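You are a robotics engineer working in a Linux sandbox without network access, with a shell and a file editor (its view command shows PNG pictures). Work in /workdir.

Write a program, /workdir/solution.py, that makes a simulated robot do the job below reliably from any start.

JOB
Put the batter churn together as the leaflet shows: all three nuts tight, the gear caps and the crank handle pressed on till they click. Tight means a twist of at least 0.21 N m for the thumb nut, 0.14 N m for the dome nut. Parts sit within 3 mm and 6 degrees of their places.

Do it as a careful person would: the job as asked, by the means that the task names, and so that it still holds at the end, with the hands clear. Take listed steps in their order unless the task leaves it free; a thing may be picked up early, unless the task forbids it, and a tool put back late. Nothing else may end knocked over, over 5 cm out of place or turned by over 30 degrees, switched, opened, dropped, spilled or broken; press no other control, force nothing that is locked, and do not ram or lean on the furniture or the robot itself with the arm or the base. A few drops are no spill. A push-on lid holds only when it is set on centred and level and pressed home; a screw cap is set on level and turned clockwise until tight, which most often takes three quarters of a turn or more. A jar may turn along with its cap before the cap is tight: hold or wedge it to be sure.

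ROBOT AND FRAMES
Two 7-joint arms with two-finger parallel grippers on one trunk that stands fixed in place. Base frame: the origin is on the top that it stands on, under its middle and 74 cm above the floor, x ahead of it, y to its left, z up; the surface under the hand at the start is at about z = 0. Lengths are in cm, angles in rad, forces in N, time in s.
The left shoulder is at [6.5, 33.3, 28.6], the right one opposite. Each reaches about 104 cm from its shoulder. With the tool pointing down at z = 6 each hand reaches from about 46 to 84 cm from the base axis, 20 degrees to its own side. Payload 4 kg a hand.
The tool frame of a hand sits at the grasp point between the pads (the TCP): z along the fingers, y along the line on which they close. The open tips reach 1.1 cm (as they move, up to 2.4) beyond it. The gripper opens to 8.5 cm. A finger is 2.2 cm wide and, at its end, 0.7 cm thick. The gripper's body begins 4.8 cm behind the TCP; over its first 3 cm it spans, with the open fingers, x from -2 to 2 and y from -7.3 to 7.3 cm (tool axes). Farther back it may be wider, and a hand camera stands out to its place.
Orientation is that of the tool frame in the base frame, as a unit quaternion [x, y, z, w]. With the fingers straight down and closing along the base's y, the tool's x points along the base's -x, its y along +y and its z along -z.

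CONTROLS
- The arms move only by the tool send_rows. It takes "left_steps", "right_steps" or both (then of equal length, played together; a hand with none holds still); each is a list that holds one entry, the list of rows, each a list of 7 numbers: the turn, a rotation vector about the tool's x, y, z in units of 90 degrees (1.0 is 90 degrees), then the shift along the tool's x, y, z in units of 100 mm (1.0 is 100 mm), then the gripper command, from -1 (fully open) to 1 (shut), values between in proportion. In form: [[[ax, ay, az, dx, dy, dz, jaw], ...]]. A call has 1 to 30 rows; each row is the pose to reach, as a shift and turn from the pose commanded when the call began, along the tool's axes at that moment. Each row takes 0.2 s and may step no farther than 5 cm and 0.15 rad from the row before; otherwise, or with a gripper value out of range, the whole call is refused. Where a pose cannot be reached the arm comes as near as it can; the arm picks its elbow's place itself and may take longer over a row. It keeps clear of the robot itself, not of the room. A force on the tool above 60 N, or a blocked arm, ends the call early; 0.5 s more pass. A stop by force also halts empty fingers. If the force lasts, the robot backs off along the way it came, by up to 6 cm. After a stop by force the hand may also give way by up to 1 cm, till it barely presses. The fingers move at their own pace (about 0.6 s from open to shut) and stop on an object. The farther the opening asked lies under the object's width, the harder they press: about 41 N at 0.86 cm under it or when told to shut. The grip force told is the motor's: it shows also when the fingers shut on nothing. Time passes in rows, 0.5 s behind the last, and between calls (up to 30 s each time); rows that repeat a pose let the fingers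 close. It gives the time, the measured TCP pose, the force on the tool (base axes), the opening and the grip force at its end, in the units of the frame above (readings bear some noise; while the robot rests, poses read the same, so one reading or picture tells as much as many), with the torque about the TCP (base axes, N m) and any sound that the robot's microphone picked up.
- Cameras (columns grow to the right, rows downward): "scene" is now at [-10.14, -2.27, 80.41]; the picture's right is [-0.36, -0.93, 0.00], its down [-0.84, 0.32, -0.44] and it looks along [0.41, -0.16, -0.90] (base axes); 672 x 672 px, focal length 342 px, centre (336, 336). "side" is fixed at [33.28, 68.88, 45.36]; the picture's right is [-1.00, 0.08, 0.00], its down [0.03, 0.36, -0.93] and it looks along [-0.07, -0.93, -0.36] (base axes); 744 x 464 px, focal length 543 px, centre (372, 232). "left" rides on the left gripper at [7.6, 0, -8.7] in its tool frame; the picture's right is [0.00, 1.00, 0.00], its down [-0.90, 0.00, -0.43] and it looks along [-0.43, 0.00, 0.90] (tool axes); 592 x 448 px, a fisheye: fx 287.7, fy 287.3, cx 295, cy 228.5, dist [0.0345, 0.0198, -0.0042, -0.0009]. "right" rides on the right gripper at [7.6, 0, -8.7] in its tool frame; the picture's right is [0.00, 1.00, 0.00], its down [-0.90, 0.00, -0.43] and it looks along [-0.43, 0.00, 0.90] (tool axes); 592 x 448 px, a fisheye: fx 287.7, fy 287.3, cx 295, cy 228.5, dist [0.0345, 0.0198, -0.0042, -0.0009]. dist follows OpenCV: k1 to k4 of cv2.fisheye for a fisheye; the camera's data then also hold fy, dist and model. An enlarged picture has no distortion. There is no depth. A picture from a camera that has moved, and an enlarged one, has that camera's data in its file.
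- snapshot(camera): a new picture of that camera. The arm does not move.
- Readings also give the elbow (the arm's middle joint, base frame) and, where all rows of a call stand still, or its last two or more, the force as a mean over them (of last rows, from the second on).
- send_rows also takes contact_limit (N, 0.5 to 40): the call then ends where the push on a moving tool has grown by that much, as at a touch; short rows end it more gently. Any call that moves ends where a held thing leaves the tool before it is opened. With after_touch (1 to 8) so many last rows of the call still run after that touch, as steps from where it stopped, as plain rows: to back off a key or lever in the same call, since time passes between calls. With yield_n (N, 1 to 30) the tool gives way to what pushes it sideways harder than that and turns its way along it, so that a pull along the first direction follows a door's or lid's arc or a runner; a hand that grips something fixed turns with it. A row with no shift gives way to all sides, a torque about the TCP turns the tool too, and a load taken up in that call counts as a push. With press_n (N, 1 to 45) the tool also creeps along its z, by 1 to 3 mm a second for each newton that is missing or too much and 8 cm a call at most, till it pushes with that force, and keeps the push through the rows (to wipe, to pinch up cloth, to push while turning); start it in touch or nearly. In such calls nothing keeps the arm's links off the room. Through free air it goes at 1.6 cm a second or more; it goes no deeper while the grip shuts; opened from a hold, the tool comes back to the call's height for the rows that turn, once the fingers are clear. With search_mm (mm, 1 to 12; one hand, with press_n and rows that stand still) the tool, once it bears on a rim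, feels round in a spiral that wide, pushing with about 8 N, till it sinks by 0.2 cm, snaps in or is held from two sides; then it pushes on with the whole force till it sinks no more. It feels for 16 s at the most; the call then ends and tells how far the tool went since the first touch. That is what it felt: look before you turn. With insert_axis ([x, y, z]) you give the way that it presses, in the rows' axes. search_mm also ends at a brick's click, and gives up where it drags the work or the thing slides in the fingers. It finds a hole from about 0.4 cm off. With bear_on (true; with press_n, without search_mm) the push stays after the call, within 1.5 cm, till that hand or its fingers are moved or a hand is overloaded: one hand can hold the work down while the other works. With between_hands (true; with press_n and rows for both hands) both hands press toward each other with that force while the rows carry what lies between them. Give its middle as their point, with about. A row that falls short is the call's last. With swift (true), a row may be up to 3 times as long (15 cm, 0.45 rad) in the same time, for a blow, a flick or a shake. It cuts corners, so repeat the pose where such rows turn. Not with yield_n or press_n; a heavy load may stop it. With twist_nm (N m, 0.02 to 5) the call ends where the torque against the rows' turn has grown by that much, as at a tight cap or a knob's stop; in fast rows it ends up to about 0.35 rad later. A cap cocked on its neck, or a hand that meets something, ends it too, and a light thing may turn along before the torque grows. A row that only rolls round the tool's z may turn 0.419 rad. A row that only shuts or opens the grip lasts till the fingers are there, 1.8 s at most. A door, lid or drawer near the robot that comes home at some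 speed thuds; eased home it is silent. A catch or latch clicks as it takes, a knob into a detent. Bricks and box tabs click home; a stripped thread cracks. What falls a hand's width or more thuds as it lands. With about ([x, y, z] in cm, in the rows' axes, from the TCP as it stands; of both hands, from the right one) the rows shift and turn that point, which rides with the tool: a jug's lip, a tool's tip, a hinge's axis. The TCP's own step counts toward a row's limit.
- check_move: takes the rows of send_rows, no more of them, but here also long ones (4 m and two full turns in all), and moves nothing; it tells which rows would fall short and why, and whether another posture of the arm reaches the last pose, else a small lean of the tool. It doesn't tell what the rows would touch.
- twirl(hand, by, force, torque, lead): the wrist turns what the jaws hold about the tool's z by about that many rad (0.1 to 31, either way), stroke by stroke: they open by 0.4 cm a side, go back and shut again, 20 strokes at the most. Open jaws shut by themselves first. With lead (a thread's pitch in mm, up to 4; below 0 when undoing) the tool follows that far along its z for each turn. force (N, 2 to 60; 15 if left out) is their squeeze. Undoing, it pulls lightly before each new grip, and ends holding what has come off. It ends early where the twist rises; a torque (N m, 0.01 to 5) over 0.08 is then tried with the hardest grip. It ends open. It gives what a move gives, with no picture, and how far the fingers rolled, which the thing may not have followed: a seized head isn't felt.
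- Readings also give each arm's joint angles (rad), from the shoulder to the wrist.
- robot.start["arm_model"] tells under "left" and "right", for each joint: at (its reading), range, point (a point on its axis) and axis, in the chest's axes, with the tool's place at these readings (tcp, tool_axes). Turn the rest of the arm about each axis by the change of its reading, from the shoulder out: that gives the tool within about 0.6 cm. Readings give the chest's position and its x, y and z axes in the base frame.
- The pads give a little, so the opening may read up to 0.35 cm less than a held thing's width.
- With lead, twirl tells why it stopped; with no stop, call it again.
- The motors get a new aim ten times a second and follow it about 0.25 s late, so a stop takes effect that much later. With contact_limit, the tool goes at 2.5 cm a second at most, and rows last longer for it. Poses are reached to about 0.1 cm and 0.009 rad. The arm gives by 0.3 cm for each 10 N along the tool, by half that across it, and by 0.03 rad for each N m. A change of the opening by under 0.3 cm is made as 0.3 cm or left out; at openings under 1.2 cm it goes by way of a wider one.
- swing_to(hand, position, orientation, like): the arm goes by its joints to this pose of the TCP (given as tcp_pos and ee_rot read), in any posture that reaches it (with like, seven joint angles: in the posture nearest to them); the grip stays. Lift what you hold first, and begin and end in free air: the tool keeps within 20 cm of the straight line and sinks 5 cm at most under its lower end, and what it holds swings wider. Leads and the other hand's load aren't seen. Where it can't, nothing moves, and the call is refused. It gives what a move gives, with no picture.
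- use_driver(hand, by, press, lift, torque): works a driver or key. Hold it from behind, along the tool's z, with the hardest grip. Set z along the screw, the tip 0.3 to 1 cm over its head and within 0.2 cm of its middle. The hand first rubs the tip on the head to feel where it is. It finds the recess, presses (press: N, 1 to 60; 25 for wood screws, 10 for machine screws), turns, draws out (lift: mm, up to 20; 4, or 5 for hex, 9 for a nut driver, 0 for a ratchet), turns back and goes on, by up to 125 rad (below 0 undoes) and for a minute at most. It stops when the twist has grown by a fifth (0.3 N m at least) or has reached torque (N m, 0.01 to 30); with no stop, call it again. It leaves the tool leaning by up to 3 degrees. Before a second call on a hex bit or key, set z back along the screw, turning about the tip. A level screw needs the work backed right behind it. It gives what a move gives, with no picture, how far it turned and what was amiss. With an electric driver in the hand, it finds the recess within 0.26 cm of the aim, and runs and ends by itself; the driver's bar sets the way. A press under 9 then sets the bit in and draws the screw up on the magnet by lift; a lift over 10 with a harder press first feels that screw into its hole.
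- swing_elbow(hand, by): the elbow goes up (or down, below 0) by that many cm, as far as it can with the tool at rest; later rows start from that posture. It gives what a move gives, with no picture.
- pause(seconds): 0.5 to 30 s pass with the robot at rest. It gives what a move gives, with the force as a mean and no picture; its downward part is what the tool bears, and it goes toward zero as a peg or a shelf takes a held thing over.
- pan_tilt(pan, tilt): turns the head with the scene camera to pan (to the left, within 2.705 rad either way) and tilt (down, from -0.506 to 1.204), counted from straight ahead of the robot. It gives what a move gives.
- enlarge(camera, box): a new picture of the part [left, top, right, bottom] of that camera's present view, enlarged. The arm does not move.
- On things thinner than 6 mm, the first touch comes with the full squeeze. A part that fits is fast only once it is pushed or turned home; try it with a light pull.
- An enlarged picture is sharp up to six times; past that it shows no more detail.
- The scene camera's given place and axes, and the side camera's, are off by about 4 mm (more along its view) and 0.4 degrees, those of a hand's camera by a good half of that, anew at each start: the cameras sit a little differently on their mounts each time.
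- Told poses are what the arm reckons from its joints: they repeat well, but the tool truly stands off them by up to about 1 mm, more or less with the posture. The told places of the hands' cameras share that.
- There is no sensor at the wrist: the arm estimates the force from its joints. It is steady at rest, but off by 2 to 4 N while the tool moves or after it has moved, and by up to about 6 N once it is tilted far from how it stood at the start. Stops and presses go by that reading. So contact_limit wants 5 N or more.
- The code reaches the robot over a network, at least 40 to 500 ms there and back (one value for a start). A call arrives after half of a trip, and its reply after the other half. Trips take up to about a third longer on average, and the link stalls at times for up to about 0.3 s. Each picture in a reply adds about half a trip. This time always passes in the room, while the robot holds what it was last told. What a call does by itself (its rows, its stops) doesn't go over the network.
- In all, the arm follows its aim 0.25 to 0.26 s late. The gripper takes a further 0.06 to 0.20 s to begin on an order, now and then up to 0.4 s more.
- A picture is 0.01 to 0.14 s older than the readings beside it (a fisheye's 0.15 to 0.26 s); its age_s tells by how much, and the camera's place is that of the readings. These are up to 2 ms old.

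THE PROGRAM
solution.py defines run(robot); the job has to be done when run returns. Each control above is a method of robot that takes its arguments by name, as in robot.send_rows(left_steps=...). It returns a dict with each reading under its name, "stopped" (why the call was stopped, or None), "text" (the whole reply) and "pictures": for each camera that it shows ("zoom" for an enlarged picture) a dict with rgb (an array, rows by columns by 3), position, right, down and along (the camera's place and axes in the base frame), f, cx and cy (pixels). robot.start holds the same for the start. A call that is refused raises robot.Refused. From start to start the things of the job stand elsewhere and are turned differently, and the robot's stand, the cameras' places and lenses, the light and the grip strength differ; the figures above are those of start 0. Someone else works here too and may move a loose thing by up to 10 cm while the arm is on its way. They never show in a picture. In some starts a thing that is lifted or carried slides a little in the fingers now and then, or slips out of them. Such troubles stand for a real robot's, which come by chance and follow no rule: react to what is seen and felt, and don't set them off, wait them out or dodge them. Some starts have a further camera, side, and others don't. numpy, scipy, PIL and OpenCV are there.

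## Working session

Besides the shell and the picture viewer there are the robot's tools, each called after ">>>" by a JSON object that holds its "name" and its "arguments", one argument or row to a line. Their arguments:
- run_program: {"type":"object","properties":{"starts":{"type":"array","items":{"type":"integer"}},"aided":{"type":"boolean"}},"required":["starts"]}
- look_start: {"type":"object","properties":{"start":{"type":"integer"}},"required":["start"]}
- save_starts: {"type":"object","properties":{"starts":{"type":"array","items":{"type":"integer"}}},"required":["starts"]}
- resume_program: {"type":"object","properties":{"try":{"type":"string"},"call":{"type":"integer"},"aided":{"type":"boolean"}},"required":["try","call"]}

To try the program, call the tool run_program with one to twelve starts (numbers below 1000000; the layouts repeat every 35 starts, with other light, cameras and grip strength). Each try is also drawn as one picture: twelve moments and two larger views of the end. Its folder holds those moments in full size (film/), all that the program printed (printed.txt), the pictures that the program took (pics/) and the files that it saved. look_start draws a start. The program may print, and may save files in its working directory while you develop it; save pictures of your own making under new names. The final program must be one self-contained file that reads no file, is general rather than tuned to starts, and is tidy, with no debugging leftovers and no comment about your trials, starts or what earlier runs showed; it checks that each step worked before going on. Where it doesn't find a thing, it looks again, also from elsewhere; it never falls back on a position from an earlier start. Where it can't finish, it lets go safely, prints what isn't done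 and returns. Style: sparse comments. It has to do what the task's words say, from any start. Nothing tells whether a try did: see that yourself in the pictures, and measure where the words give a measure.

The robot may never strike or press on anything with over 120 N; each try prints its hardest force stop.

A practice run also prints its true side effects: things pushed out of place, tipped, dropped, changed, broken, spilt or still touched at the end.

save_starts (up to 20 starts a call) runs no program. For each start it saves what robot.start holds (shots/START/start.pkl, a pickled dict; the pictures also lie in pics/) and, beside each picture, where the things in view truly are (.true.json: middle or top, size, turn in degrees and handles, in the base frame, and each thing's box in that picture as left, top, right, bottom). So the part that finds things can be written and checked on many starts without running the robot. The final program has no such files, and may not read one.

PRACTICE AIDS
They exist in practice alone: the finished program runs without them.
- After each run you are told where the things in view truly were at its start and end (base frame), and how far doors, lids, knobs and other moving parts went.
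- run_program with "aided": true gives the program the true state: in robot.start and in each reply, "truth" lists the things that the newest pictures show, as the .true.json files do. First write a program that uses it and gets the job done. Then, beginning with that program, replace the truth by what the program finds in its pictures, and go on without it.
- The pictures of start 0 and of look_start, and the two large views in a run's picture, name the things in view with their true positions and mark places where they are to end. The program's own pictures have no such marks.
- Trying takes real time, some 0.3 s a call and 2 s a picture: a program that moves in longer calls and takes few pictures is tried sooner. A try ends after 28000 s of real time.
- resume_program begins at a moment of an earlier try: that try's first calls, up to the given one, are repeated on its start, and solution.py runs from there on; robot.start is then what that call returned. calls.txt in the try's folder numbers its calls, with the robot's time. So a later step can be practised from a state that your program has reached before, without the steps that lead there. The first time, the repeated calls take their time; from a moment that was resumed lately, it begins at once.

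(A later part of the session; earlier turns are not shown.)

```bash
cd /workdir; ls; wc -l src/*; cat build.sh; cat strip.py
```

```text
__pycache__
beaters.pkl
build.sh
d1.py
d2.py
d3.py
d4.py
d5.py
d6.py
e1.py
e10.py
e11.py
e12.py
e2.py
e3.py
e4.py
e5.py
e6.py
e7.py
e8.py
e9.py
ed.py
ev.sh
ex.sh
final_v1.py
fl.sh
g1.py
g10.py
g11.py
g12.py
g13.py
g14.py
g15.py
g2.py
g3.py
g4.py
g5.py
g6.py
g7.py
g8.py
g9.py
h1.py
lg.sh
lib.py
m1.py
m2.py
m3.py
mont.py
o1.py
o1.txt
o2.py
o2.txt
o3.py
off.py
p1.py
p10.py
p2.py
p3.py
p4.py
p5.py
p6.py
p7.py
p8.py
p9.py
pics
pm.py
q1.py
q2.py
q3.py
q4.py
q5.py
q6.py
q7.py
q8.py
runs
shots
solution.py
src
src_bak1
src_bak2
src_bak3
src_bak4
src_bak5
src_bak6
start0
strip.py
t1.py
tr.py
v1.py
x_wind.py
   105 src/a_geometry.py
   335 src/b_shapes.py
   275 src/c_vision.py
   204 src/d_arm.py
   377 src/e_world.py
   137 src/f_plan.py
   162 src/g_robot.py
   456 src/h_job.py
   198 src/i_run.py
    18 src/x_chaos.py
    40 src/x_drop.py
    39 src/x_job.py
    39 src/x_job0.py
    76 src/x_lib.py
    11 src/x_test.py
    97 src/z_debug.py
  2569 total
cd /workdir; cat src/[a-i]_*.py "$@" src/z_debug.py > solution.py; python -c "import ast;ast.parse(open('solution.py').read())"
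import glob,re,ast
s=''.join(open(f).read() for f in sorted(glob.glob('/workdir/src/[a-i]_*.py')))
s=re.sub(r'(?m)^ *(dbg\(|checkpoint\(|if _seen: ).*\n','',s)
a='''        part = self.persist(self.fit, kind, Seat(host, offset, entry, spots, **options))
        return part
'''
assert a in s
s=s.replace(a,'''        return self.persist(self.fit, kind, Seat(host, offset, entry, spots, **options))
''')
s=re.sub(r'\n{4,}','\n\n\n',s).rstrip()+'\n'
s=re.sub(r'([^\n])\n\n# -----',r'\1\n\n\n# -----',s)
ast.parse(s); open('/workdir/solution.py','w').write(s)
```

```bash
cd /workdir; cat src/a_geometry.py src/b_shapes.py src/c_vision.py
```

```text
"""Assembles the batter churn with two arms and their hand cameras. Lengths in cm, angles in rad."""
import collections
import contextlib
import itertools

import cv2
import numpy as np
from scipy.sparse.csgraph import dijkstra
from scipy.spatial import ConvexHull, cKDTree
from scipy.spatial.transform import Rotation

PI = np.pi
X, Y, UP = np.eye(3)


class Trouble(Exception):
    """A step did not work out."""


class Lost(Trouble):
    """A thing has to be looked for."""

    def __init__(self, thing, how):
        super().__init__(f"the {thing.kind.name} {how}")
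        self.thing = thing


class Blocked(Trouble):
    """An arm has met something where there should have been room."""

    def __init__(self, points):
        super().__init__("the arm was stopped on its way")
        self.points = points


# ---------------------------------------------------------------- poses

def wrap(angle, period=2 * PI):
    return (angle + period / 2) % period - period / 2


def unit(v):
    return v / (np.linalg.norm(v, axis=-1, keepdims=True) + 1e-12)


def frame(position=(0, 0, 0), axes=None):
    pose = np.eye(4)
    pose[:3, 3] = position
    if axes is not None:
        pose[:3, :3] = axes
    return pose


def shift(x=0.0, y=0.0, z=0.0):
    return frame((x, y, z))


def turn(axis, angle):
    return frame(axes=cv2.Rodrigues(np.asarray(axis, float) * angle)[0])


def twist(six):
    return frame(six[:3], cv2.Rodrigues(np.array(six[3:6], float))[0])


def six_of(pose):
    return np.r_[pose[:3, 3], Rotation.from_matrix(pose[:3, :3]).as_rotvec()]


def inverse(pose):
    return frame(-pose[:3, :3].T @ pose[:3, 3], pose[:3, :3].T)


def apply(pose, points):
    return np.asarray(points, float) @ pose[:3, :3].T + pose[:3, 3]


def upright(position, yaw=0.0):
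    return frame(position) @ turn(UP, yaw)


def along(position, z_axis, x_hint):
    z = unit(np.asarray(z_axis, float))
    y = unit(np.cross(z, x_hint))
    return frame(position, np.column_stack([np.cross(y, z), y, z]))


def yaw_of(pose):
    return np.arctan2(pose[1, 0], pose[0, 0])


def tilt_of(pose):
    return np.arccos(np.clip(pose[2, 2], -1, 1))


def heading(angle):
    return np.array([np.cos(angle), np.sin(angle), 0.0])


def apart(a, b):
    return np.linalg.norm(np.asarray(a)[:2] - np.asarray(b)[:2])


DOWN = frame(axes=np.diag([1.0, -1.0, -1.0]))


# ---------------------------------------------------------------- shapes

# How a face differs from what lies beside it, as a direction in log RGB.
ANY = (0, 0, 0)
LIGHT = (0.58, 0.58, 0.58)
DARK = (-0.58, -0.58, -0.58)
RED = (0.8, -0.6, -0.2)
GREEN = (-0.9, 0.7, 0.2)
BRASS = (0.4, 0.4, -0.8)
PALE = (-0.7, 0.2, 0.7)
UNSEEN = (np.nan,) * 3


def ring(radius, count=24):
    angles = np.arange(count) * 2 * PI / count
    return radius * np.column_stack([np.cos(angles), np.sin(angles)])


def oblong(half_x, half_y, corner=0.0):
    if not corner:
        return np.array([(1, 1), (-1, 1), (-1, -1), (1, -1)]) * (half_x, half_y)
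    return np.array([oblong(half_x - corner, half_y - corner)[k] + corner * heading((k + j / 4) * PI / 2)[:2]
                     for k in range(4) for j in range(5)])


def toothed(root, tip, count):
    steps = ((-0.29, root), (-0.16, tip), (0.16, tip), (0.29, root))
    return np.array([radius * heading((k + part) * 2 * PI / count)[:2] for k in range(count) for part, radius in steps])


def lifted(outline, z, at=(0, 0)):
    return np.column_stack([outline + at, np.full(len(outline), float(z))])


class Shape:
    """A rigid thing as edges to look for, convex solids that hide edges, and points to keep clear of.

    An edge row holds a point, its tangent, the normals of its two faces, and
    its contrast as an outline and as a crease.
    """

    def __init__(self, spacing=0.25):
        self.spacing = spacing
        self.edges = np.zeros((0, 6, 3))
        self.cloud = np.zeros((0, 3))
        self.cones = []
        self.solids = []

    def edge(self, a, b, face, other, outline=ANY, crease=ANY):
        count = max(1, int(np.linalg.norm(b - a) / self.spacing))
        rows = [(a + (b - a) * (k + 1) / (count + 1), unit(b - a), face, other, outline, crease) for k in range(count)]
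        self.edges = np.concatenate([self.edges, np.array(rows, float)])
        return self

    def rim(self, outline, z, at=(0, 0), tones=(ANY, ANY), hole=False, under=False, slope=0.0):
        corners = lifted(outline, z, at)
        for a, b in zip(corners, np.roll(corners, -1, 0)):
            side = unit(np.cross(b - a, UP)) * (-1 if hole else 1)
            self.edge(a, b, -UP if under else UP, unit(side + slope * UP), *tones)
        return self

    def circle(self, radius, z, at=(0, 0), **options):
        count = int(np.clip(2 * PI * radius / self.spacing, 16, 72))
        return self.rim(ring(radius / np.cos(PI / count), count), z, at, **options)

    def solid(self, corners):
        hull = ConvexHull(corners)
        self.solids.append(np.unique(hull.equations.round(4), axis=0))
        points = []
        for a, b, c in corners[hull.simplices]:
            n = int(max(np.linalg.norm(b - a), np.linalg.norm(c - a), np.linalg.norm(c - b)) / (3 * self.spacing)) + 1
            i, j = np.triu_indices(n + 1)
            points.append(a + np.outer(i, b - a) / n + np.outer(n - j, c - a) / n)
        points = np.concatenate(points)
        keep = np.unique(np.round(points / (2 * self.spacing)), axis=0, return_index=True)[1]
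        self.cloud = np.concatenate([self.cloud, points[keep]])
        return self

    def slab(self, outline, z0, z1, at=(0, 0)):
        return self.solid(np.concatenate([lifted(outline, z0, at), lifted(outline, z1, at)]))

    def tube(self, a, b, radius):
        length = np.linalg.norm(np.subtract(b, a))
        rings = [lifted(ring(share * radius, 10), z) for share, z in
                 ((0.6, -0.9 * radius), (1.03, -0.3 * radius), (1.03, length + 0.3 * radius), (0.6, length + 0.9 * radius))]
        return self.solid(apply(along(a, np.subtract(b, a), (1, 0.3, 0.1)), np.concatenate(rings)))

    def prism(self, outline, z0, z1, at=(0, 0), tone=ANY, crease=LIGHT, base=True, uprights=False):
        self.slab(outline, z0, z1, at).rim(outline, z1, at, (tone, crease))
        if base:
            self.rim(outline, z0, at, (tone, UNSEEN), under=True)
        if uprights:
            low = lifted(outline, z0, at)
            sides = unit(np.cross(np.roll(low, -1, 0) - low, UP))
            for corner, face, other in zip(low, sides, np.roll(sides, 1, 0)):
                self.edge(corner, corner + (z1 - z0) * UP, face, other, tone, UNSEEN)
        return self

    def rod(self, a, b, r0, r1, tone=ANY):
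        self.cones.append((np.array(a, float), np.array(b, float), r0, r1, tone))
        return self

    def cone(self, z0, z1, r0, r1=None, at=(0, 0), tone=ANY, top=LIGHT, base=True, sides=True):
        r1 = r0 if r1 is None else r1
        slope = (r0 - r1) / (z1 - z0)
        self.solid(np.concatenate([lifted(ring(r0, 16), z0, at), lifted(ring(r1, 16), z1, at)]))
        if sides:
            self.rod((*at, z0), (*at, z1), r0, r1, tone)
        if top is not None:
            self.circle(r1, z1, at, tones=(tone, top), slope=slope)
        if base:
            self.circle(r0, z0, at, tones=(tone, ANY), under=True, slope=slope)
        return self

    def moved(self, pose):
        copy = Shape(self.spacing)
        copy.edges = self.edges.copy()
        copy.edges[:, 0] = apply(pose, self.edges[:, 0])
        copy.edges[:, 1:4] = self.edges[:, 1:4] @ pose[:3, :3].T
        copy.cloud = apply(pose, self.cloud)
        copy.cones = [(apply(pose, a), apply(pose, b), *rest) for a, b, *rest in self.cones]
        copy.solids = [planes @ inverse(pose) for planes in self.solids]
        return copy

    def above(self, z):
        part = self + Shape()
        part.edges = part.edges[part.edges[:, 0, 2] > z]
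        return part

    def __add__(self, other):
        both = Shape(self.spacing)
        both.edges = np.concatenate([self.edges, other.edges])
        both.cloud = np.concatenate([self.cloud, other.cloud])
        both.cones, both.solids = self.cones + other.cones, self.solids + other.solids
        return both

    def hides(self, points, eye, inset=0.03):
        hidden = np.zeros(len(points), bool)
        for planes in self.solids:
            depth = points @ planes[:, :3].T + planes[:, 3] + inset
            rate = (eye - points) @ planes[:, :3].T
            cross = -depth / np.where(abs(rate) < 1e-9, 1e-9, rate)
            enter = np.where(rate <= -1e-9, cross, 0).max(1)
            leave = np.where(rate > -1e-9, cross, 1).min(1)
            hidden |= enter < leave
        return hidden

    def seen_from(self, eye):
        """Rows of point, tangent, outward direction and contrast for the edges that show."""
        point, tangent, face, other, outline, crease = self.edges.transpose(1, 0, 2)
        sight = unit(eye - point)
        first, second = (face * sight).sum(1), (other * sight).sum(1)
        both = ((first > 0) & (second > 0))[:, None]
        tone = np.where(both & (second > 0.06)[:, None], crease, outline)
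        rows = [np.stack([point, tangent, np.where(both, other, face + other), tone], 1)[(first > 0) | (second > 0)]]
        for a, b, r0, r1, tone in self.cones:
            length, axis = np.linalg.norm(b - a), unit(b - a)
            rise = (eye - a) @ axis
            across = eye - a - rise * axis
            cosine = (r0 + (r1 - r0) * rise / length) / (np.linalg.norm(across) + 1e-9)
            if abs(cosine) > 0.95:
                continue
            count = max(1, int(length / self.spacing))
            for sign in (1, -1):
                out = cosine * unit(across) + sign * np.sqrt(1 - cosine ** 2) * np.cross(axis, unit(across))
                start, run = a + r0 * out, b - a + (r1 - r0) * out
                rows.append(np.array([(start + run * (k + 1) / (count + 1), unit(run), out, tone) for k in range(count)]))
        rows = np.concatenate(rows)
        rows = rows[~np.isnan(rows[:, 3, 0])]
        return rows[~self.hides(rows[:, 0], eye)]


# Places on the foot, and on the bridge as counted from the middle of its top.
POST_X, FOOT_TOP, BOWL_Z, BRIDGE_TOP, STUD_TOP = 10.8, 1.2, 1.4, 11.4, 12.5
BEATER_X, SLOT_X, GEAR_Z, CAP_Z, CRANK_Z, DOME_Z, PIN_TOP = 3.4, 6.3, 0.7, 2.5, 4.1, 5.3, 6.2
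CRANK_REACH, CRANK_THICK = 5.75, 1.1
SMALL_TEETH, LARGE_TEETH = 16, 29
TRAY_TOP, LEAFLET_DEPTH = 0.4, 21.0


def pin_shape(radius, length, chamfer):
    shape = Shape(0.1).cone(0, length - 1.3 * chamfer, radius, top=None, base=False)
    return shape.cone(length - 1.3 * chamfer, length, radius, radius - chamfer, top=ANY, base=False, sides=False)


def stud_shape():
    return pin_shape(0.4, STUD_TOP - BRIDGE_TOP, 0.1)


def spindle_tip_shape():
    return pin_shape(0.3, PIN_TOP - DOME_Z, 0.1)


def crank_pin_shape():
    return Shape(0.07).circle(0.35, 1.3, tones=(PALE, PALE)).circle(0.27, 1.4, tones=(PALE, ANY))


def foot_shape():
    shape = Shape(0.6).prism(oblong(13, 7.5, 2.5), 0, FOOT_TOP, tone=RED, crease=UNSEEN, base=False)
    for x in (POST_X, -POST_X):
        post = Shape(0.15).circle(1.0, 10.2, (x, 0), tones=(PALE, PALE)).slab(ring(0.4, 8), 10.2, STUD_TOP - 0.1, (x, 0))
        shape = shape + post.circle(0.3, STUD_TOP, (x, 0)) + Shape(0.3).slab(ring(1.0, 16), FOOT_TOP, 10.2, (x, 0))
    return shape


def bowl_shape():
    shape = Shape(0.5).circle(8.24, 7.6, slope=-9).circle(5.84, 0.22, tones=(ANY, ANY)).slab(ring(6.0, 16), 0, 0.1)
    for k, wall in itertools.product(range(16), (((6.0, 0.05), (6.1, 0), (7.3, 2), (7.4, 2)), ((7.3, 2), (7.4, 2), (8.0, 7.5), (8.2, 7.5)))):
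        shape.solid(np.array([r * heading((k + side) * PI / 8) + z * UP for side in (0, 1) for r, z in wall]))
    return shape


def bridge_shape():
    shape = Shape(0.7).prism(oblong(12.5, 2.7, 1.3), -1.2, 0, tone=RED, crease=UNSEEN)
    fine = Shape(0.25).cone(0, GEAR_Z, 0.9, tone=PALE, top=PALE, base=False, sides=False)
    fine.slab(ring(0.4, 12), GEAR_Z, DOME_Z).slab(ring(0.3, 8), DOME_Z, PIN_TOP - 0.1).circle(0.2, PIN_TOP)
    for sign in (1, -1):
        fine.circle(0.475, 0, (sign * POST_X, 0), tones=(ANY, LIGHT), hole=True)
        fine.circle(1.65, 0, (sign * BEATER_X, 0), tones=(RED, LIGHT), hole=True)
        fine.rim(oblong(0.76, 0.28), 0, (sign * SLOT_X, 0), (ANY, LIGHT), hole=True)
    return fine + shape


def thumb_nut_shape():
    knurl = ring(1, 48) * np.tile((1.39, 1.3), 24)[:, None]
    shape = Shape(0.1).rim(knurl, 1.12, tones=(BRASS, UNSEEN)).rim(knurl, 0.075, tones=(BRASS, UNSEEN), under=True)
    return shape.circle(0.43, 1.2, tones=(ANY, LIGHT), hole=True) + Shape(0.2).slab(ring(1.32, 16), 0.05, 1.15)


def wiper_shape():
    r, ball = 0.19, unit(np.array(list(itertools.product((-1, 0, 1), repeat=3)), float))
    corners = np.array(list(itertools.product((r - 0.9, 0.9 - r), (r - 0.8, 0.8 - r), (r, 2 - r))))
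    head = Shape(0.17).solid((corners[:, None] + 1.06 * r * ball).reshape(-1, 3))
    for a, b in itertools.combinations(corners, 2):
        if np.count_nonzero(a - b) == 1:
            head.rod(a, b, r, r, GREEN)
    blade = Shape(0.3).prism(oblong(0.7, 4.18, 0.5), -0.19, 0.19, (0, -3.18), tone=GREEN, crease=UNSEEN)
    tip = Shape(0.09).prism(oblong(0.7, 4.18, 0.5), -0.19, 0.19, (0, -3.18), tone=(-0.4, 0.9, 0), uprights=True).edges
    blade.edges = np.r_[blade.edges, tip[(abs(tip[:, 1, 2]) > 0.9) & (tip[:, 0, 1] < -3)]]
    return head + blade.moved(turn(X, PI / 2))


def beater_shape():
    shape = Shape(0.22).cone(0, 0.7, 1.9, top=ANY).cone(-0.85, 0, 1.6, top=None, base=False)
    shape.cone(-1.12, -0.85, 1.4, 1.6, top=None).cone(-3.3, -1.12, 0.23, top=None, base=False)
    shape.prism(oblong(0.335, 0.335), 0.7, CAP_Z, crease=UNSEEN, base=False, uprights=True)
    return shape.cone(CAP_Z, 3.1, 0.28, top=None, base=False).cone(3.1, 3.2, 0.28, 0.21, top=ANY, base=False, sides=False)


def peg_shape():
    shape = Shape(0.07).rim(oblong(0.315, 0.315), CAP_Z, tones=(LIGHT, LIGHT)).rim(oblong(0.355, 0.355), CAP_Z, tones=(DARK, UNSEEN))
    return shape.rim(oblong(0.35, 0.35), 0.7, tones=(DARK, UNSEEN), under=True)


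def cage_shape():
    shape = Shape(0.4)
    wire = ((0.22, -3.12), (1.42, -4.8), (1.42, -7.5), (0.84, -8.58), (0, -8.8))
    for k in range(4):
        bends = [r * heading(k * PI / 2) + z * UP for r, z in wire]
        for a, b in zip(bends[:3], bends[1:]):
            shape.rod(a, b, 0.09, 0.09)
        shape.cloud = np.concatenate([shape.cloud, bends])
    return shape


def small_gear_shape():
    shape = Shape(0.1).rim(oblong(0.4, 0.4), 1.8, tones=(LIGHT, LIGHT), hole=True)
    shape.rim(toothed(1.11, 1.28, SMALL_TEETH), 1.8, tones=(ANY, LIGHT))
    return shape + Shape(0.2).slab(ring(1.12, 16), 0, 1.8)


def large_gear_shape():
    shape = Shape(0.2).slab(ring(2.1, 20), 0, 1.4).rim(toothed(2.09, 2.26, LARGE_TEETH), 1.4, tones=(ANY, LIGHT))
    shape.cone(1.4, 3.4, 1.25, top=ANY, base=False).prism(oblong(0.74, 0.74), 3.4, 4.5, base=False)
< truncated lines 381-429 >
...26.9), (15.4, 21.2, 26.9)])
    shape, face = Shape(0.6), unit(np.array([-26.8, 0, 15.4]))
    shape.solid(np.r_[corners, corners[2:] + 3 * X, corners[:2] + LEAFLET_DEPTH * X])
    edges = [(corners[1], corners[1:3].mean(0)), (corners[::3].mean(0), corners[0])] + [corners[:2]] * with_front
    for a, b in edges:
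        shape.edge(a, b, face, unit(np.cross(face, a - b)), PALE, PALE)
    return shape


def mast_shape():
    shape = Shape(0.8).slab(ring(5.8, 12), 0, 9).slab(oblong(8, 2.8), 8.5, 12.5)
    return shape.tube((-0.6, 0, 13), (-16.5, 0, 73), 2.5).tube((-16, 0, 77), (-13, 0, 85), 8)

# ---------------------------------------------------------------- seeing

CAMERA_LEAN = 0.4447
MOUNT = frame((7.57, 0, -8.7)) @ turn(Y, -CAMERA_LEAN) @ turn(UP, PI / 2)


def tip_reach(opening):
    return 2.4 - 5.7 * (1 - np.sqrt(1 - ((opening / 2 - 0.5) / 5.7) ** 2))


def hand_boxes(opening):
    """The gripper as boxes (low corner, high corner) in the tool frame, for one side of y."""
    gap, tip = opening / 2, tip_reach(opening)
    return np.array([
        [(-1.1, gap, tip - 1.5), (1.1, gap + 0.85, tip)],
        [(-1.15, gap, tip - 3.8), (1.15, gap + 1.5, tip - 1.5)],
        [(-1.95, gap * 0.8, tip - 5.5), (1.95, gap + 2.9, tip - 3.8)],
        [(-2.0, 0, -8.0), (2.0, 4.9 + gap * 0.57, min(tip - 5.5, -4.8))],
        [(-3.2, 0, -14.0), (3.2, 3.8, -7.0)],
        [(-5.8, 0, -11.5), (-3.0, 1.8, -7.0)],
        [(3.0, 0, -12.0), (9.7, 1.6, -7.6)],
        [(0.0, 0, -15.8), (8.2, 4.7, -12.3)]])


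def finger_shape(opening):
    shape = Shape()
    for (low, high), flip in itertools.product(hand_boxes(opening)[:5], (1, -1)):
        shape.solids.append(np.column_stack([np.r_[np.eye(3), -np.eye(3)] * (1, flip, 1), np.r_[-high, low]]))
    return shape


class View:
    """A hand camera's picture with the place it was taken from."""

    def __init__(self, picture, tool, mount, opening, arms=None):
        self.rgb, self.tool, self.opening = np.ascontiguousarray(picture["rgb"]), tool, opening
        self.focal = np.array([picture["f"], picture.get("fy", picture["f"])])
        self.centre = np.array([picture["cx"], picture["cy"]])
        self.bend = picture["dist"] if picture.get("model") == "fisheye" else None
        self.size = np.array(self.rgb.shape[1::-1])
        self.smooth = cv2.GaussianBlur(self.rgb.astype(np.float32), (0, 0), 0.8)
        self.cache = {}
        self.pose = tool @ mount
        self.screen = finger_shape(opening).moved(tool) + (arms or Shape())

    @property
    def eye(self):
        return self.pose[:3, 3]

    def pixels(self, local):
        if self.bend is None:
            return self.centre + self.focal * local[..., :2] / np.maximum(local[..., 2:], 0.1)
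        radius = np.linalg.norm(local[..., :2], axis=-1, keepdims=True) + 1e-9
        angle = np.arctan2(radius, local[..., 2:])
        return self.centre + self.focal * local[..., :2] / radius * angle * np.polyval([*self.bend[::-1], 1], angle ** 2)

    def project(self, points):
        return self.pixels(apply(inverse(self.pose), points))

    def shows(self, points, margin=4):
        uv = self.project(points)
        inside = ((uv > margin) & (uv < self.size - 1 - margin)).all(1)
        if self.bend is not None:
            inside &= np.linalg.norm(uv - self.centre, axis=1) < 315 - margin
        inside[inside] = ~self.screen.hides(points[inside], self.eye, -0.06)
        return inside

    def scale(self, point):
        """Pixels per cm at a point."""
        local = apply(inverse(self.pose), point)
        distance = np.linalg.norm(local)
        return self.focal[0] / distance * (max(local[2] / distance, 0.5) ** -1.5 if self.bend is None else 1)

    def slopes(self, blur):
        level = int(np.clip(np.round(np.log2(max(blur, 1e-3) / 1.1)), 0, 4))
        if level not in self.cache:
            image = self.smooth
            for _ in range(level):
                image = cv2.pyrDown(image)
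            image = cv2.GaussianBlur(np.log(image + 14), (0, 0), 0.8)
            self.cache[level] = [cv2.Sobel(image, -1, dx, 1 - dx, scale=0.4) for dx in (1, 0)]
        return 2 ** level, self.cache[level]

    def sight(self, shape, pose, cover=None):
        """The shape's edge points that show here, with their normals in the picture and their contrast."""
        rows = shape.seen_from(apply(inverse(pose), self.eye))
        points = apply(pose, rows[:, 0])
        keep = self.shows(points)
        if cover is not None:
            keep &= ~cover.hides(points, self.eye, -0.04)
        rows = rows[keep]
        uv, ahead, out = (self.project(apply(pose, rows[:, 0] + 0.01 * step)) for step in (0, rows[:, 1], rows[:, 2]))
        normal = unit(ahead - uv)[:, ::-1] * (1, -1)
        normal *= np.where(((out - uv) * normal).sum(1) < 0, -1, 1)[:, None]
        return rows[:, 0], uv, normal, rows[:, 3]

    def nearest_edges(self, uv, normal, tone, reach):
        """How far along each normal the best edge lies, and how strong it is."""
        steps = np.arange(-reach - 1.5, reach + 1.6, 0.5)
        line = uv[:, None] + normal[:, None] * steps[:, None]
        profile = sum(sample(self.smooth, line + k * (normal[:, ::-1] * (1, -1))[:, None]) for k in (-1.5, 0, 1.5)) / 3
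        level = cv2.blur(profile, (11, 1), borderType=cv2.BORDER_REPLICATE)[:, 2:-2] + 14
        strength = contrast((profile[:, :-4] - profile[:, 4:]) / level, tone[:, None])
        steps, rows = steps[2:-2], np.arange(len(uv))
        peaks = (strength[:, 1:-1] >= strength[:, :-2]) & (strength[:, 1:-1] >= strength[:, 2:])
        merit = peaks * np.sqrt(np.maximum(strength[:, 1:-1], 0)) * np.exp(-0.5 * (steps[1:-1] / (0.6 * reach)) ** 2)
        k = merit.argmax(1) + 1
        before, peak, after = strength[rows, k - 1], strength[rows, k], strength[rows, k + 1]
        offset = steps[k] + 0.25 * np.clip((before - after) / np.minimum(before - 2 * peak + after, -1e-9), -1, 1)
        return offset, peak * peaks[rows, k - 1]


def sample(image, uv):
    uv = uv.astype(np.float32)
    return cv2.remap(image, uv[..., 0], uv[..., 1], cv2.INTER_LINEAR, borderMode=cv2.BORDER_REPLICATE)


def contrast(step, tone):
    return np.where(tone.any(-1), (step * tone).sum(-1), 0.8 * np.linalg.norm(step, axis=-1))


def lattice(reach, step, axes=(X, Y)):
    ticks = np.arange(-int(reach / step), int(reach / step) + 1) * step
    return np.array(list(itertools.product(ticks, repeat=len(axes)))) @ np.array(axes)


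def scan(shape, views, poses, offsets, step, cover=None, keep=3):
    """Tries each pose at each offset; returns the few that match the edges in the views best."""
    results = []
    for pose in poses:
        total, count = np.zeros(len(offsets)), 6
        for view in views:
            points, _, normal, tone = view.sight(shape, pose, cover)
            if not len(points):
                continue
            some = np.unique(np.linspace(0, len(points) - 1, 120).astype(int))
            points, normal, tone = apply(pose, points[some]), normal[some].astype(np.float32), tone[some]
            shrink, (across, down) = view.slopes(0.7 * step * view.scale(pose[:3, 3]))
            uv = view.project(points + offsets[:, None]) / shrink
            across, down = sample(across, uv), sample(down, uv)
            outward = contrast(-across * normal[:, :1] - down * normal[:, 1:], tone.astype(np.float32))
            sideways = 0.8 * np.linalg.norm(across * normal[:, 1:] - down * normal[:, :1], axis=-1)
            total += np.tanh((outward - 0.7 * sideways) / 0.2).sum(1)
            count += len(points)
        for _ in range(min(keep, 2)):
            best = total.argmax()
            results.append((total[best] / count, frame(offsets[best]) @ pose))
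            total[np.linalg.norm(offsets - offsets[best], axis=1) < 2.5 * step] = -1e9
    return [pose for _, pose in sorted(results, key=lambda result: -result[0])[:keep]]


def matches(shape, view, pose, reach, cover=None):
    """Model points with the picture's edge points that belong to them."""
    points, uv, normal, tone = view.sight(shape, pose, cover)
    if not len(points):
        return points, uv, normal, np.zeros(0)
    offset, strength = view.nearest_edges(uv, normal, tone, reach)
    return points, uv + normal * offset[:, None], normal, np.clip((strength - 0.025) / 0.06, 0, 1)


def solve(misses, values, spread, weight, softness, rounds=3):
    """Robust least squares on pixel misses, with the values drawn toward zero by their spread."""
    for _ in range(rounds):
        miss = misses(values)
        slope = np.column_stack([(misses(values + 1e-4 * step) - miss) / 1e-4 for step in np.eye(len(values))])
        trust = 0.25 * weight / (1 + (miss / softness) ** 2) / max(softness, 1) ** 2
        normal = slope.T @ (slope * trust[:, None]) + np.diag(spread ** -2.0)
        values = values - np.linalg.solve(normal, slope.T @ (trust * miss) + values / spread ** 2)
    return values


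class Fit:
    """A shape's pose refined on the edges in some views.

    score: the share of its edges that were found. weakest: that share for the direction in which it is least.
    """

    def __init__(self, shape, views, pose, spread, reach=0.25, cover=None, prior=None):
        prior = pose if prior is None else prior
        spread, values = np.array(spread, float), six_of(inverse(prior) @ pose)
        self.pose, self.score, self.weakest, self.count = pose, 0.0, 0.0, 0
        for share in (1, 0.7, 0.45, 0.3, 0.15, 0.1):
            reaches = [max(2.5, share * reach * view.scale(self.pose[:3, 3])) for view in views]
            found = [matches(shape, view, self.pose, r, cover) for view, r in zip(views, reaches)]
            if sum(len(match[3]) for match in found) < 8:
                return
            weight = np.concatenate([match[3] for match in found])

            def misses(values):
                placed = prior @ twist(values)
                return np.concatenate([((view.project(apply(placed, points)) - uv) * normal).sum(1)
                                       for view, (points, uv, normal, _) in zip(views, found)])

            values = solve(misses, values, spread, weight, max(0.8, np.mean(reaches) / 4), 2)
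            self.pose = prior @ twist(values)
        slack = np.concatenate([np.full(len(match[3]), np.hypot(0.9, 0.012 * view.scale(self.pose[:3, 3])))
                                for view, match in zip(views, found)])
        hits = weight * np.exp(-0.5 * (misses(values) / slack) ** 2)
        facing = (np.concatenate([match[2] for match in found]) @ ring(1, 16).T) ** 8
        self.count, self.score = len(hits), hits.sum() / (len(hits) + 4)
        self.weakest = (hits @ facing / (facing.sum(0) + 1)).min()

    @property
    def merit(self):
        """The score, lowered where only edges that run one way were found."""
        return min(self.score, self.weakest + 0.25)


def locate(shape, views, poses, offsets, step, spread, cover=None, keep=3):
    starts = scan(shape, views, poses, offsets, step, cover, keep)
    return max((Fit(shape, views, start, spread, 1.8 * step, cover) for start in starts), key=lambda fit: fit.score)


class Map:
    """One picture as seen from above, in brightness, redness and blueness against the table's wood."""
    CELL, HEIGHT = 0.3, 1.0
    XS, YS = np.arange(-6, 76, CELL), np.arange(-88, 80, CELL)
    POINTS = np.stack(np.broadcast_arrays(XS[:, None], YS, HEIGHT), -1)

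    def __init__(self, view):
        self.view = view
        self.valid = view.shows(self.POINTS.reshape(-1, 3)).reshape(self.POINTS.shape[:2])
        red, green, blue = np.log(sample(view.smooth, view.project(self.POINTS)) + 6).transpose(2, 0, 1)
        tones = np.stack([green, red - green, blue - green], -1)
        seen = tones[self.valid]
        self.tones = tones - np.median(seen[seen[:, 2] < np.percentile(seen[:, 2], 20)], 0)
        self.tray = np.zeros_like(self.valid)

    def ground(self, cells):
        """The colour that prevails round each of these cells."""
        cells = cells & self.valid
        tones = np.where(cells[..., None], self.tones, np.median(self.tones[cells], 0) if cells.any() else 0)
        coarse = np.clip(tones[::3, ::3] * 60 + 128, 0, 255).astype(np.uint8)
        return (cv2.resize(cv2.medianBlur(coarse, 9), cells.shape[::-1]) - 128.0) / 60

    def share(self, colour):
        light, red, blue = self.tones.transpose(2, 0, 1)
        grey = ramp(blue, 0.08, 0.2) * ramp(red, -0.03, -0.13) * ramp(red, -0.48, -0.38)
        if colour in ("white", "black"):
            around = np.where(self.tray[..., None], self.ground(self.tray), self.ground(~self.tray))
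            odd = ramp(np.linalg.norm((self.tones - around) * (1, 1.5, 1.5), axis=-1), 0.08, 0.3)
            return odd * (grey * ramp(light, -0.6, -0.3) if colour == "white" else np.sqrt(grey) * ramp(light, -0.15, -0.4))
        return {"red": ramp(red, 0.15, 0.35), "green": ramp(red, -0.36, -0.48) * ramp(blue, 0.35, 0.25),
                "brass": ramp(blue, -0.15, -0.35), "grey": grey, "wood": ramp(blue, 0.2, 0.1)}[colour]

    def patches(self, colour, half_x, half_y, free):
        """Poses of the patches of a colour and size that stand out in the free cells, the clearest first."""
        skip = 3 if half_x > 5 else 1
        share = np.where(self.valid & free, self.share(colour), 0.2 * ~self.valid)[::skip, ::skip].astype(np.float32)
        band, cell = min(half_y, 2.0), self.CELL * skip
        spots = lattice(np.hypot(half_x, half_y) + band, cell)
        yaws = [0.0] if half_x == half_y else np.arange(0, PI, PI / 24)
        levels = []
        for yaw in yaws:
            beyond = np.linalg.norm(np.maximum(abs(apply(turn(UP, -yaw), spots)[:, :2]) - (half_x - band, half_y - band), 0), axis=1)
            inside, around = beyond < band, (beyond > 1.2 * band) & (beyond < 2 * band)
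            kernel = inside / inside.sum() - 0.8 * around / around.sum()
            levels.append(cv2.filter2D(share, -1, kernel.reshape(round(len(spots) ** 0.5), -1)))
        level, reach = np.max(levels, 0), 2 * int(1.5 * half_y / cell) + 3
        peaks = (level >= cv2.dilate(level, np.ones((reach, reach), np.uint8))) & (level > 0.3)
        found = zip(level[peaks], self.POINTS[::skip, ::skip][peaks], np.argmax(levels, 0)[peaks])
        return [upright(point, yaws[k]) for _, point, k in sorted(found, key=lambda patch: -patch[0])]

    def right_edge(self):
        """The y at which the wood ends on the right, if that shows."""
        rows = self.valid & (self.XS[:, None] > 15) & (self.XS[:, None] < 65)
        wood = (self.share("wood") * rows).sum(0) / np.maximum(rows.sum(0), 1)
        rise = np.convolve(wood, np.r_[np.ones(6), 0, -np.ones(6)] / 6, "same")
        rise *= (np.roll(rows.sum(0), 7) > 25) & (self.YS < -38) & (self.YS > -86)
        return self.YS[rise.argmax()] if rise.max() > 0.55 else None


def ramp(values, none, full):
    return np.clip((values - none) / (full - none), 0, 1)
```

```bash
cd /workdir; sed -n 270,335p src/b_shapes.py; cat src/d_arm.py
```

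```text
    return shape + Shape(0.2).slab(ring(1.12, 16), 0, 1.8)


def large_gear_shape():
    shape = Shape(0.2).slab(ring(2.1, 20), 0, 1.4).rim(toothed(2.09, 2.26, LARGE_TEETH), 1.4, tones=(ANY, LIGHT))
    shape.cone(1.4, 3.4, 1.25, top=ANY, base=False).prism(oblong(0.74, 0.74), 3.4, 4.5, base=False)
    return shape + Shape(0.12).circle(0.44, 4.5, tones=(LIGHT, LIGHT), hole=True)


def bore_shape(radius):
    return Shape(0.07).circle(radius, 0, tones=(LIGHT, LIGHT), hole=True, under=True)


def drum_shape(radius, length, tone=ANY):
    """The outline of a toothed or knurled part that lies on its side."""
    return Shape(0.15).cone(0, length, radius, tone=tone, top=UNSEEN)


def cap_shape():
    shape = Shape(0.15).cone(0, 1.0, 0.8, tone=DARK, top=UNSEEN)
    return shape.cone(1.0, 1.3, 0.8, 0.5, tone=DARK, base=False) + bore_shape(0.3)


def crank_shape():
    half = [(6.7, 0.35), (6.05, 0.9), (0.8, 1.5), (-0.8, 1.5), (-1.5, 0.8)]
    outline = np.array(half + [(x, -y) for x, y in half[::-1]])
    shape = Shape(0.25).prism(outline, 0, CRANK_THICK, tone=RED, crease=UNSEEN)
    shape.slab(ring(0.33, 12), CRANK_THICK, 2.4, (CRANK_REACH, 0)).circle(0.35, 2.4, (CRANK_REACH, 0), tones=(ANY, PALE))
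    return shape + Shape(0.15).rim(oblong(0.8, 0.8), CRANK_THICK, tones=(RED, LIGHT), hole=True)


def dome_nut_shape():
    return Shape(0.2).cone(0, 1.2, 1.25, top=ANY).cone(1.2, 1.8, 1.25, 0.8, top=ANY, base=False) + bore_shape(0.33)


def handle_shape():
    shape = Shape(0.2).cone(0, 1.7, 0.9, 1.05, tone=DARK, top=None).cone(1.7, 2.55, 1.05, 1.24, tone=DARK, top=UNSEEN, base=False)
    return shape.cone(2.55, 3.3, 1.24, 1.11, tone=DARK, top=UNSEEN, base=False).slab(ring(0.4, 8), 3.3, 3.55) + bore_shape(0.38)


def tray_shape():
    shape = Shape(0.7).rim(oblong(14.5, 8.3, 1.0), 0.8, tones=(PALE, PALE))
    shape.cloud = shape.edges[:, 0] * (0.99, 0.98, 1.15)
    return shape


def rack_shape():
    shape = Shape(0.3).slab(oblong(12, 2.75), 0, 4.0) + Shape(1.0).rim(oblong(12, 2.75), 4.0)
    for x in (-9.4, -2.2):
        shape.circle(1.6, 4.0, (x, 0), tones=(LIGHT, LIGHT), hole=True)
    return shape


def leaflet_shape(with_front=True):
    corners = np.array([(0, 21.2, 0.1), (0, -21.2, 0.1), (15.4, -21.2, 26.9), (15.4, 21.2, 26.9)])
    shape, face = Shape(0.6), unit(np.array([-26.8, 0, 15.4]))
    shape.solid(np.r_[corners, corners[2:] + 3 * X, corners[:2] + LEAFLET_DEPTH * X])
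    edges = [(corners[1], corners[1:3].mean(0)), (corners[::3].mean(0), corners[0])] + [corners[:2]] * with_front
    for a, b in edges:
        shape.edge(a, b, face, unit(np.cross(face, a - b)), PALE, PALE)
    return shape


def mast_shape():
    shape = Shape(0.8).slab(ring(5.8, 12), 0, 9).slab(oblong(8, 2.8), 8.5, 12.5)
    return shape.tube((-0.6, 0, 13), (-16.5, 0, 73), 2.5).tube((-16, 0, 77), (-13, 0, 85), 8)

# ---------------------------------------------------------------- arms

MAST = mast_shape()


def box_distance(points, low, high):
    beyond = np.maximum(low - points, points - high)
    return np.linalg.norm(np.maximum(beyond, 0), axis=-1) + np.minimum(beyond.max(-1), 0)


def link_distance(points, a, b):
    share = np.clip((points - a) @ (b - a) / ((b - a) @ (b - a)), 0, 1)
    return np.linalg.norm(points - a - share[:, None] * (b - a), axis=1)


class Linkage:
    """An arm as shoulder, elbow and wrist joints, sized from the robot's own model of it."""

    def __init__(self, model, chest):
        pose, points, axes = np.eye(4), [], []
        for at, point, axis in zip(model["at"], model["point"], model["axis"]):
            points.append(apply(pose, point) + chest)
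            axes.append(pose[:3, :3] @ axis)
            pose = pose @ frame(point) @ turn(unit(np.array(axis)), -at) @ frame(-np.array(point))
        self.shoulder = np.r_[points[0][:2], points[1][2]]
        self.lengths = np.diff([points[1][2], points[3][2], points[5][2], (apply(pose, model["tcp"]) + chest)[2]])
        self.signs = np.round(np.sum(axes, axis=1))
        self.low, self.high = np.array(model["range"]).T

    def forward(self, joints):
        """The tool's pose, the elbow and the wrist."""
        a, pose, stops = joints * self.signs, frame(self.shoulder), []
        for k, length in enumerate(self.lengths):
            pose = pose @ turn(UP, a[2 * k]) @ turn(Y, a[2 * k + 1]) @ shift(z=length)
            stops.append(pose[:3, 3])
        return pose @ turn(UP, a[6] + PI), stops[0], stops[1]

    def solve(self, tool, roll_margin=0.2):
        """The elbow-up joint angles for a tool pose, or None."""
        upper, lower, last = self.lengths
        wrist = tool[:3, 3] - last * tool[:3, 2] - self.shoulder
        span = np.linalg.norm(wrist)
        if not 15 < span < upper + lower - 1:
            return None
        swing = np.arctan2(wrist[1], wrist[0])
        lean = np.arctan2(np.hypot(*wrist[:2]), wrist[2]) - np.arccos((upper ** 2 + span ** 2 - lower ** 2) / (2 * upper * span))
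        bend = PI - np.arccos((upper ** 2 + lower ** 2 - span ** 2) / (2 * upper * lower))
        rest = turn(Y, -lean - bend) @ turn(UP, -swing) @ tool @ turn(UP, PI)
        spin = np.arctan2(rest[1, 2], rest[0, 2]) if np.hypot(rest[0, 2], rest[1, 2]) > 0.02 else 0.0
        spin = wrap(spin, PI) if abs(spin) > 2.2 else spin
        rest = turn(UP, -spin) @ rest
        nod = np.arctan2(rest[0, 2], rest[2, 2])
        joints = np.array([swing, lean, 0, bend, spin, nod, yaw_of(turn(Y, -nod) @ rest)]) * self.signs
        margin = np.array([0.8, 0.1, 0, 0.06, 0.3, 0.08, roll_margin])
        if lean < -0.6 or (joints < self.low + margin).any() or (joints > self.high - margin).any():
            return None
        return joints

    def links(self, joints):
        """Capsules (end, end, radius) round the arm from its base to the gripper."""
        tool, elbow, wrist = self.forward(joints)
        return [(self.shoulder * (1, 1, 0), self.shoulder - 8 * UP, 5.0), (self.shoulder, elbow, 6.0),
                (elbow, wrist, 5.2), (wrist, tool[:3, 3] - 17 * tool[:3, 2], 4.6)]

    def shape(self, joints, count=5):
        """The first links of the arm; the fifth is the gripper."""
        shape = Shape(0.8)
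        for link in self.links(joints)[:count]:
            shape.tube(*link)
        if count == 5:
            shape = shape + Shape(0.8).slab(oblong(8, 7.3), -16, 2.4, (2, 0)).moved(self.forward(joints)[0])
        return shape


class Hand:
    def __init__(self, robot, side, readings):
        self.robot, self.side, self.readings = robot, side, readings
        self.other = None
        self.linkage = Linkage(robot.start["arm_model"][side], np.array(robot.start["chest position"]))
        self.lens = View(robot.start["pictures"][side], np.eye(4), MOUNT, 0)
        self.lens.screen = Shape()
        self.mount = MOUNT
        self.aim = self.pose
        self.jaw, self.span = -1.0, 0.0
        self.load = self.grip = self.way_back = None
        self.heard = ""
        self.still = False

    def read(self, name):
        return np.array(self.readings[f"{self.side}_{name}"], float)

    @property
    def pose(self):
        return frame(self.read("tcp_pos"), Rotation.from_quat(self.read("ee_rot")).as_matrix())

    @property
    def joints(self):
        return self.read("joint angles")

    @property
    def opening(self):
        return float(self.read("grip_width"))

    @property
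    def load_points(self):
        return None if self.load is None else apply(self.grip, self.load.kind.shape.cloud)

    @property
    def clicked(self):
        return "snap" in self.heard or "click" in self.heard

    def call(self, control, aim=None, **arguments):
        """Uses a control. The pose that the arm aims for is tracked, as it stops a little off it at random."""
        reply = getattr(self.robot, control)(**arguments)
        self.readings.update(reply)
        self.heard += reply["text"]
        self.still = False
        off = np.ones(6) if aim is None or reply["stopped"] else six_of(inverse(aim) @ self.pose)
        self.aim = aim if np.linalg.norm(off[:3]) < 0.3 and np.linalg.norm(off[3:]) < 0.03 else self.pose
        if self.load and self.opening < 0.5 * self.span:
            thing, self.load = self.load, None
            thing.pose = self.pose @ self.grip
            raise Lost(thing, "has slipped out of the fingers")
        return reply

    def rows(self, steps, **options):
        rows = [[*(step[3:] / (PI / 2)), *(step[:3] / 10), self.jaw] for step in np.array(steps, float)]
        aim = None if "press_n" in options else self.aim @ twist(steps[-1])
        return self.call("send_rows", aim, **{self.side + "_steps": [np.array(rows).tolist()]}, **options)

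    def move(self, target, pace=2.5, touch=None):
        """Goes straight to a pose, by pace cm a row; given a force to feel for, returns whether that ended it."""
        while True:
            way = six_of(inverse(self.aim) @ target)
            count = int(max(np.linalg.norm(way[:3]) / pace, np.linalg.norm(way[3:]) / 0.1)) + 1
            before = self.pose
            stopped = self.rows([way * (k + 1) / count for k in range(min(count, 30))], contact_limit=touch or 18)["stopped"]
            if stopped and not touch:
                raise Trouble("the hand has run into something")
            if stopped or count <= 30 or np.allclose(before, self.pose, atol=0.05):
                return bool(stopped)

    def settle(self, target, within=0.04):
        """Comes down to a pose till it is met finely."""
        for _ in range(4):
            way = [six_of(inverse(self.aim) @ shift(*offset) @ target) for offset in ((0.15, 0.15, 0.4), (0, 0, 0.3), (0, 0, 0))]
            self.rows([way[0], way[0], way[1], way[1], way[2]])
            miss = (self.pose[:3, 3] - target[:3, 3]) * (1, 1, 0)
            dbg('   #settle', (self.pose[:3, 3] - target[:3, 3]) * 10, six_of(inverse(self.pose) @ target)[3:] * 1000)
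            if np.linalg.norm(miss) < within:
                break
            self.aim = frame(0.35 * miss) @ self.aim

    def swing_to(self, target, joints):
        return self.call("swing_to", target, hand=self.side, position=target[:3, 3].tolist(), like=joints.tolist(),
                         orientation=Rotation.from_matrix(target[:3, :3]).as_quat().tolist())

    def swing(self, target, joints):
        """Goes to a pose by the joints, and back again if it meets something; returns whether there was a way."""
        start = self.pose, self.joints
        try:
            reply = self.swing_to(target, joints)
        except self.robot.Refused:
            return False
        if reply["stopped"] or np.linalg.norm(self.pose[:3, 3] - target[:3, 3]) > 1:
            ahead = frame(4 * unit(target[:3, 3] - self.pose[:3, 3])) @ self.pose
            with contextlib.suppress(self.robot.Refused):
                self.swing_to(*start)
            raise Blocked(apply(ahead, [(0, 0, 0), (0, 0, -7), (0, 0, -14)]))
        return True

    def open(self, width):
        self.jaw = float(np.clip(1 - width / 4.25, -1, 1))
        self.rows([np.zeros(6)])

    def rest(self):
        if not self.still:
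            self.call("pause", self.aim, seconds=0.5)
            self.still = True

    def glance(self):
        self.rest()
        picture = self.robot.snapshot(camera=self.side)["pictures"][self.side]
        arms = self.linkage.shape(self.joints, 2) + self.other.linkage.shape(self.other.joints) + MAST
        return View(picture, self.pose, self.mount, self.opening, arms)

    def look(self, point, radius):
        """A picture of that much round a point, enlarged as far as it goes."""
        self.rest()
        local = apply(inverse(self.pose @ self.mount), point)
        half = max(48, self.lens.focal[0] * np.arctan(radius / np.linalg.norm(local)))
        if half > 100 and half + np.linalg.norm(self.lens.pixels(local) - self.lens.centre) > 200:
            return self.glance()
        middle = np.clip(self.lens.pixels(local), half, self.lens.size - half)
        box = [int(edge) for edge in (*(middle - half), *(middle + half))]
        picture = self.robot.enlarge(camera=self.side, box=box)["pictures"]["zoom"]
        return View(picture, self.pose, self.mount, self.opening)

    def inspect(self, pose, spots):
        """Close looks at those spots of a thing that are in view."""
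        points = apply(pose, spots[:, :3])
        seen = self.lens.shows(apply(MOUNT @ inverse(self.pose @ self.mount), points), 10)
        return [self.look(point, radius) for point, radius in zip(points[seen], spots[seen, 3])]
```

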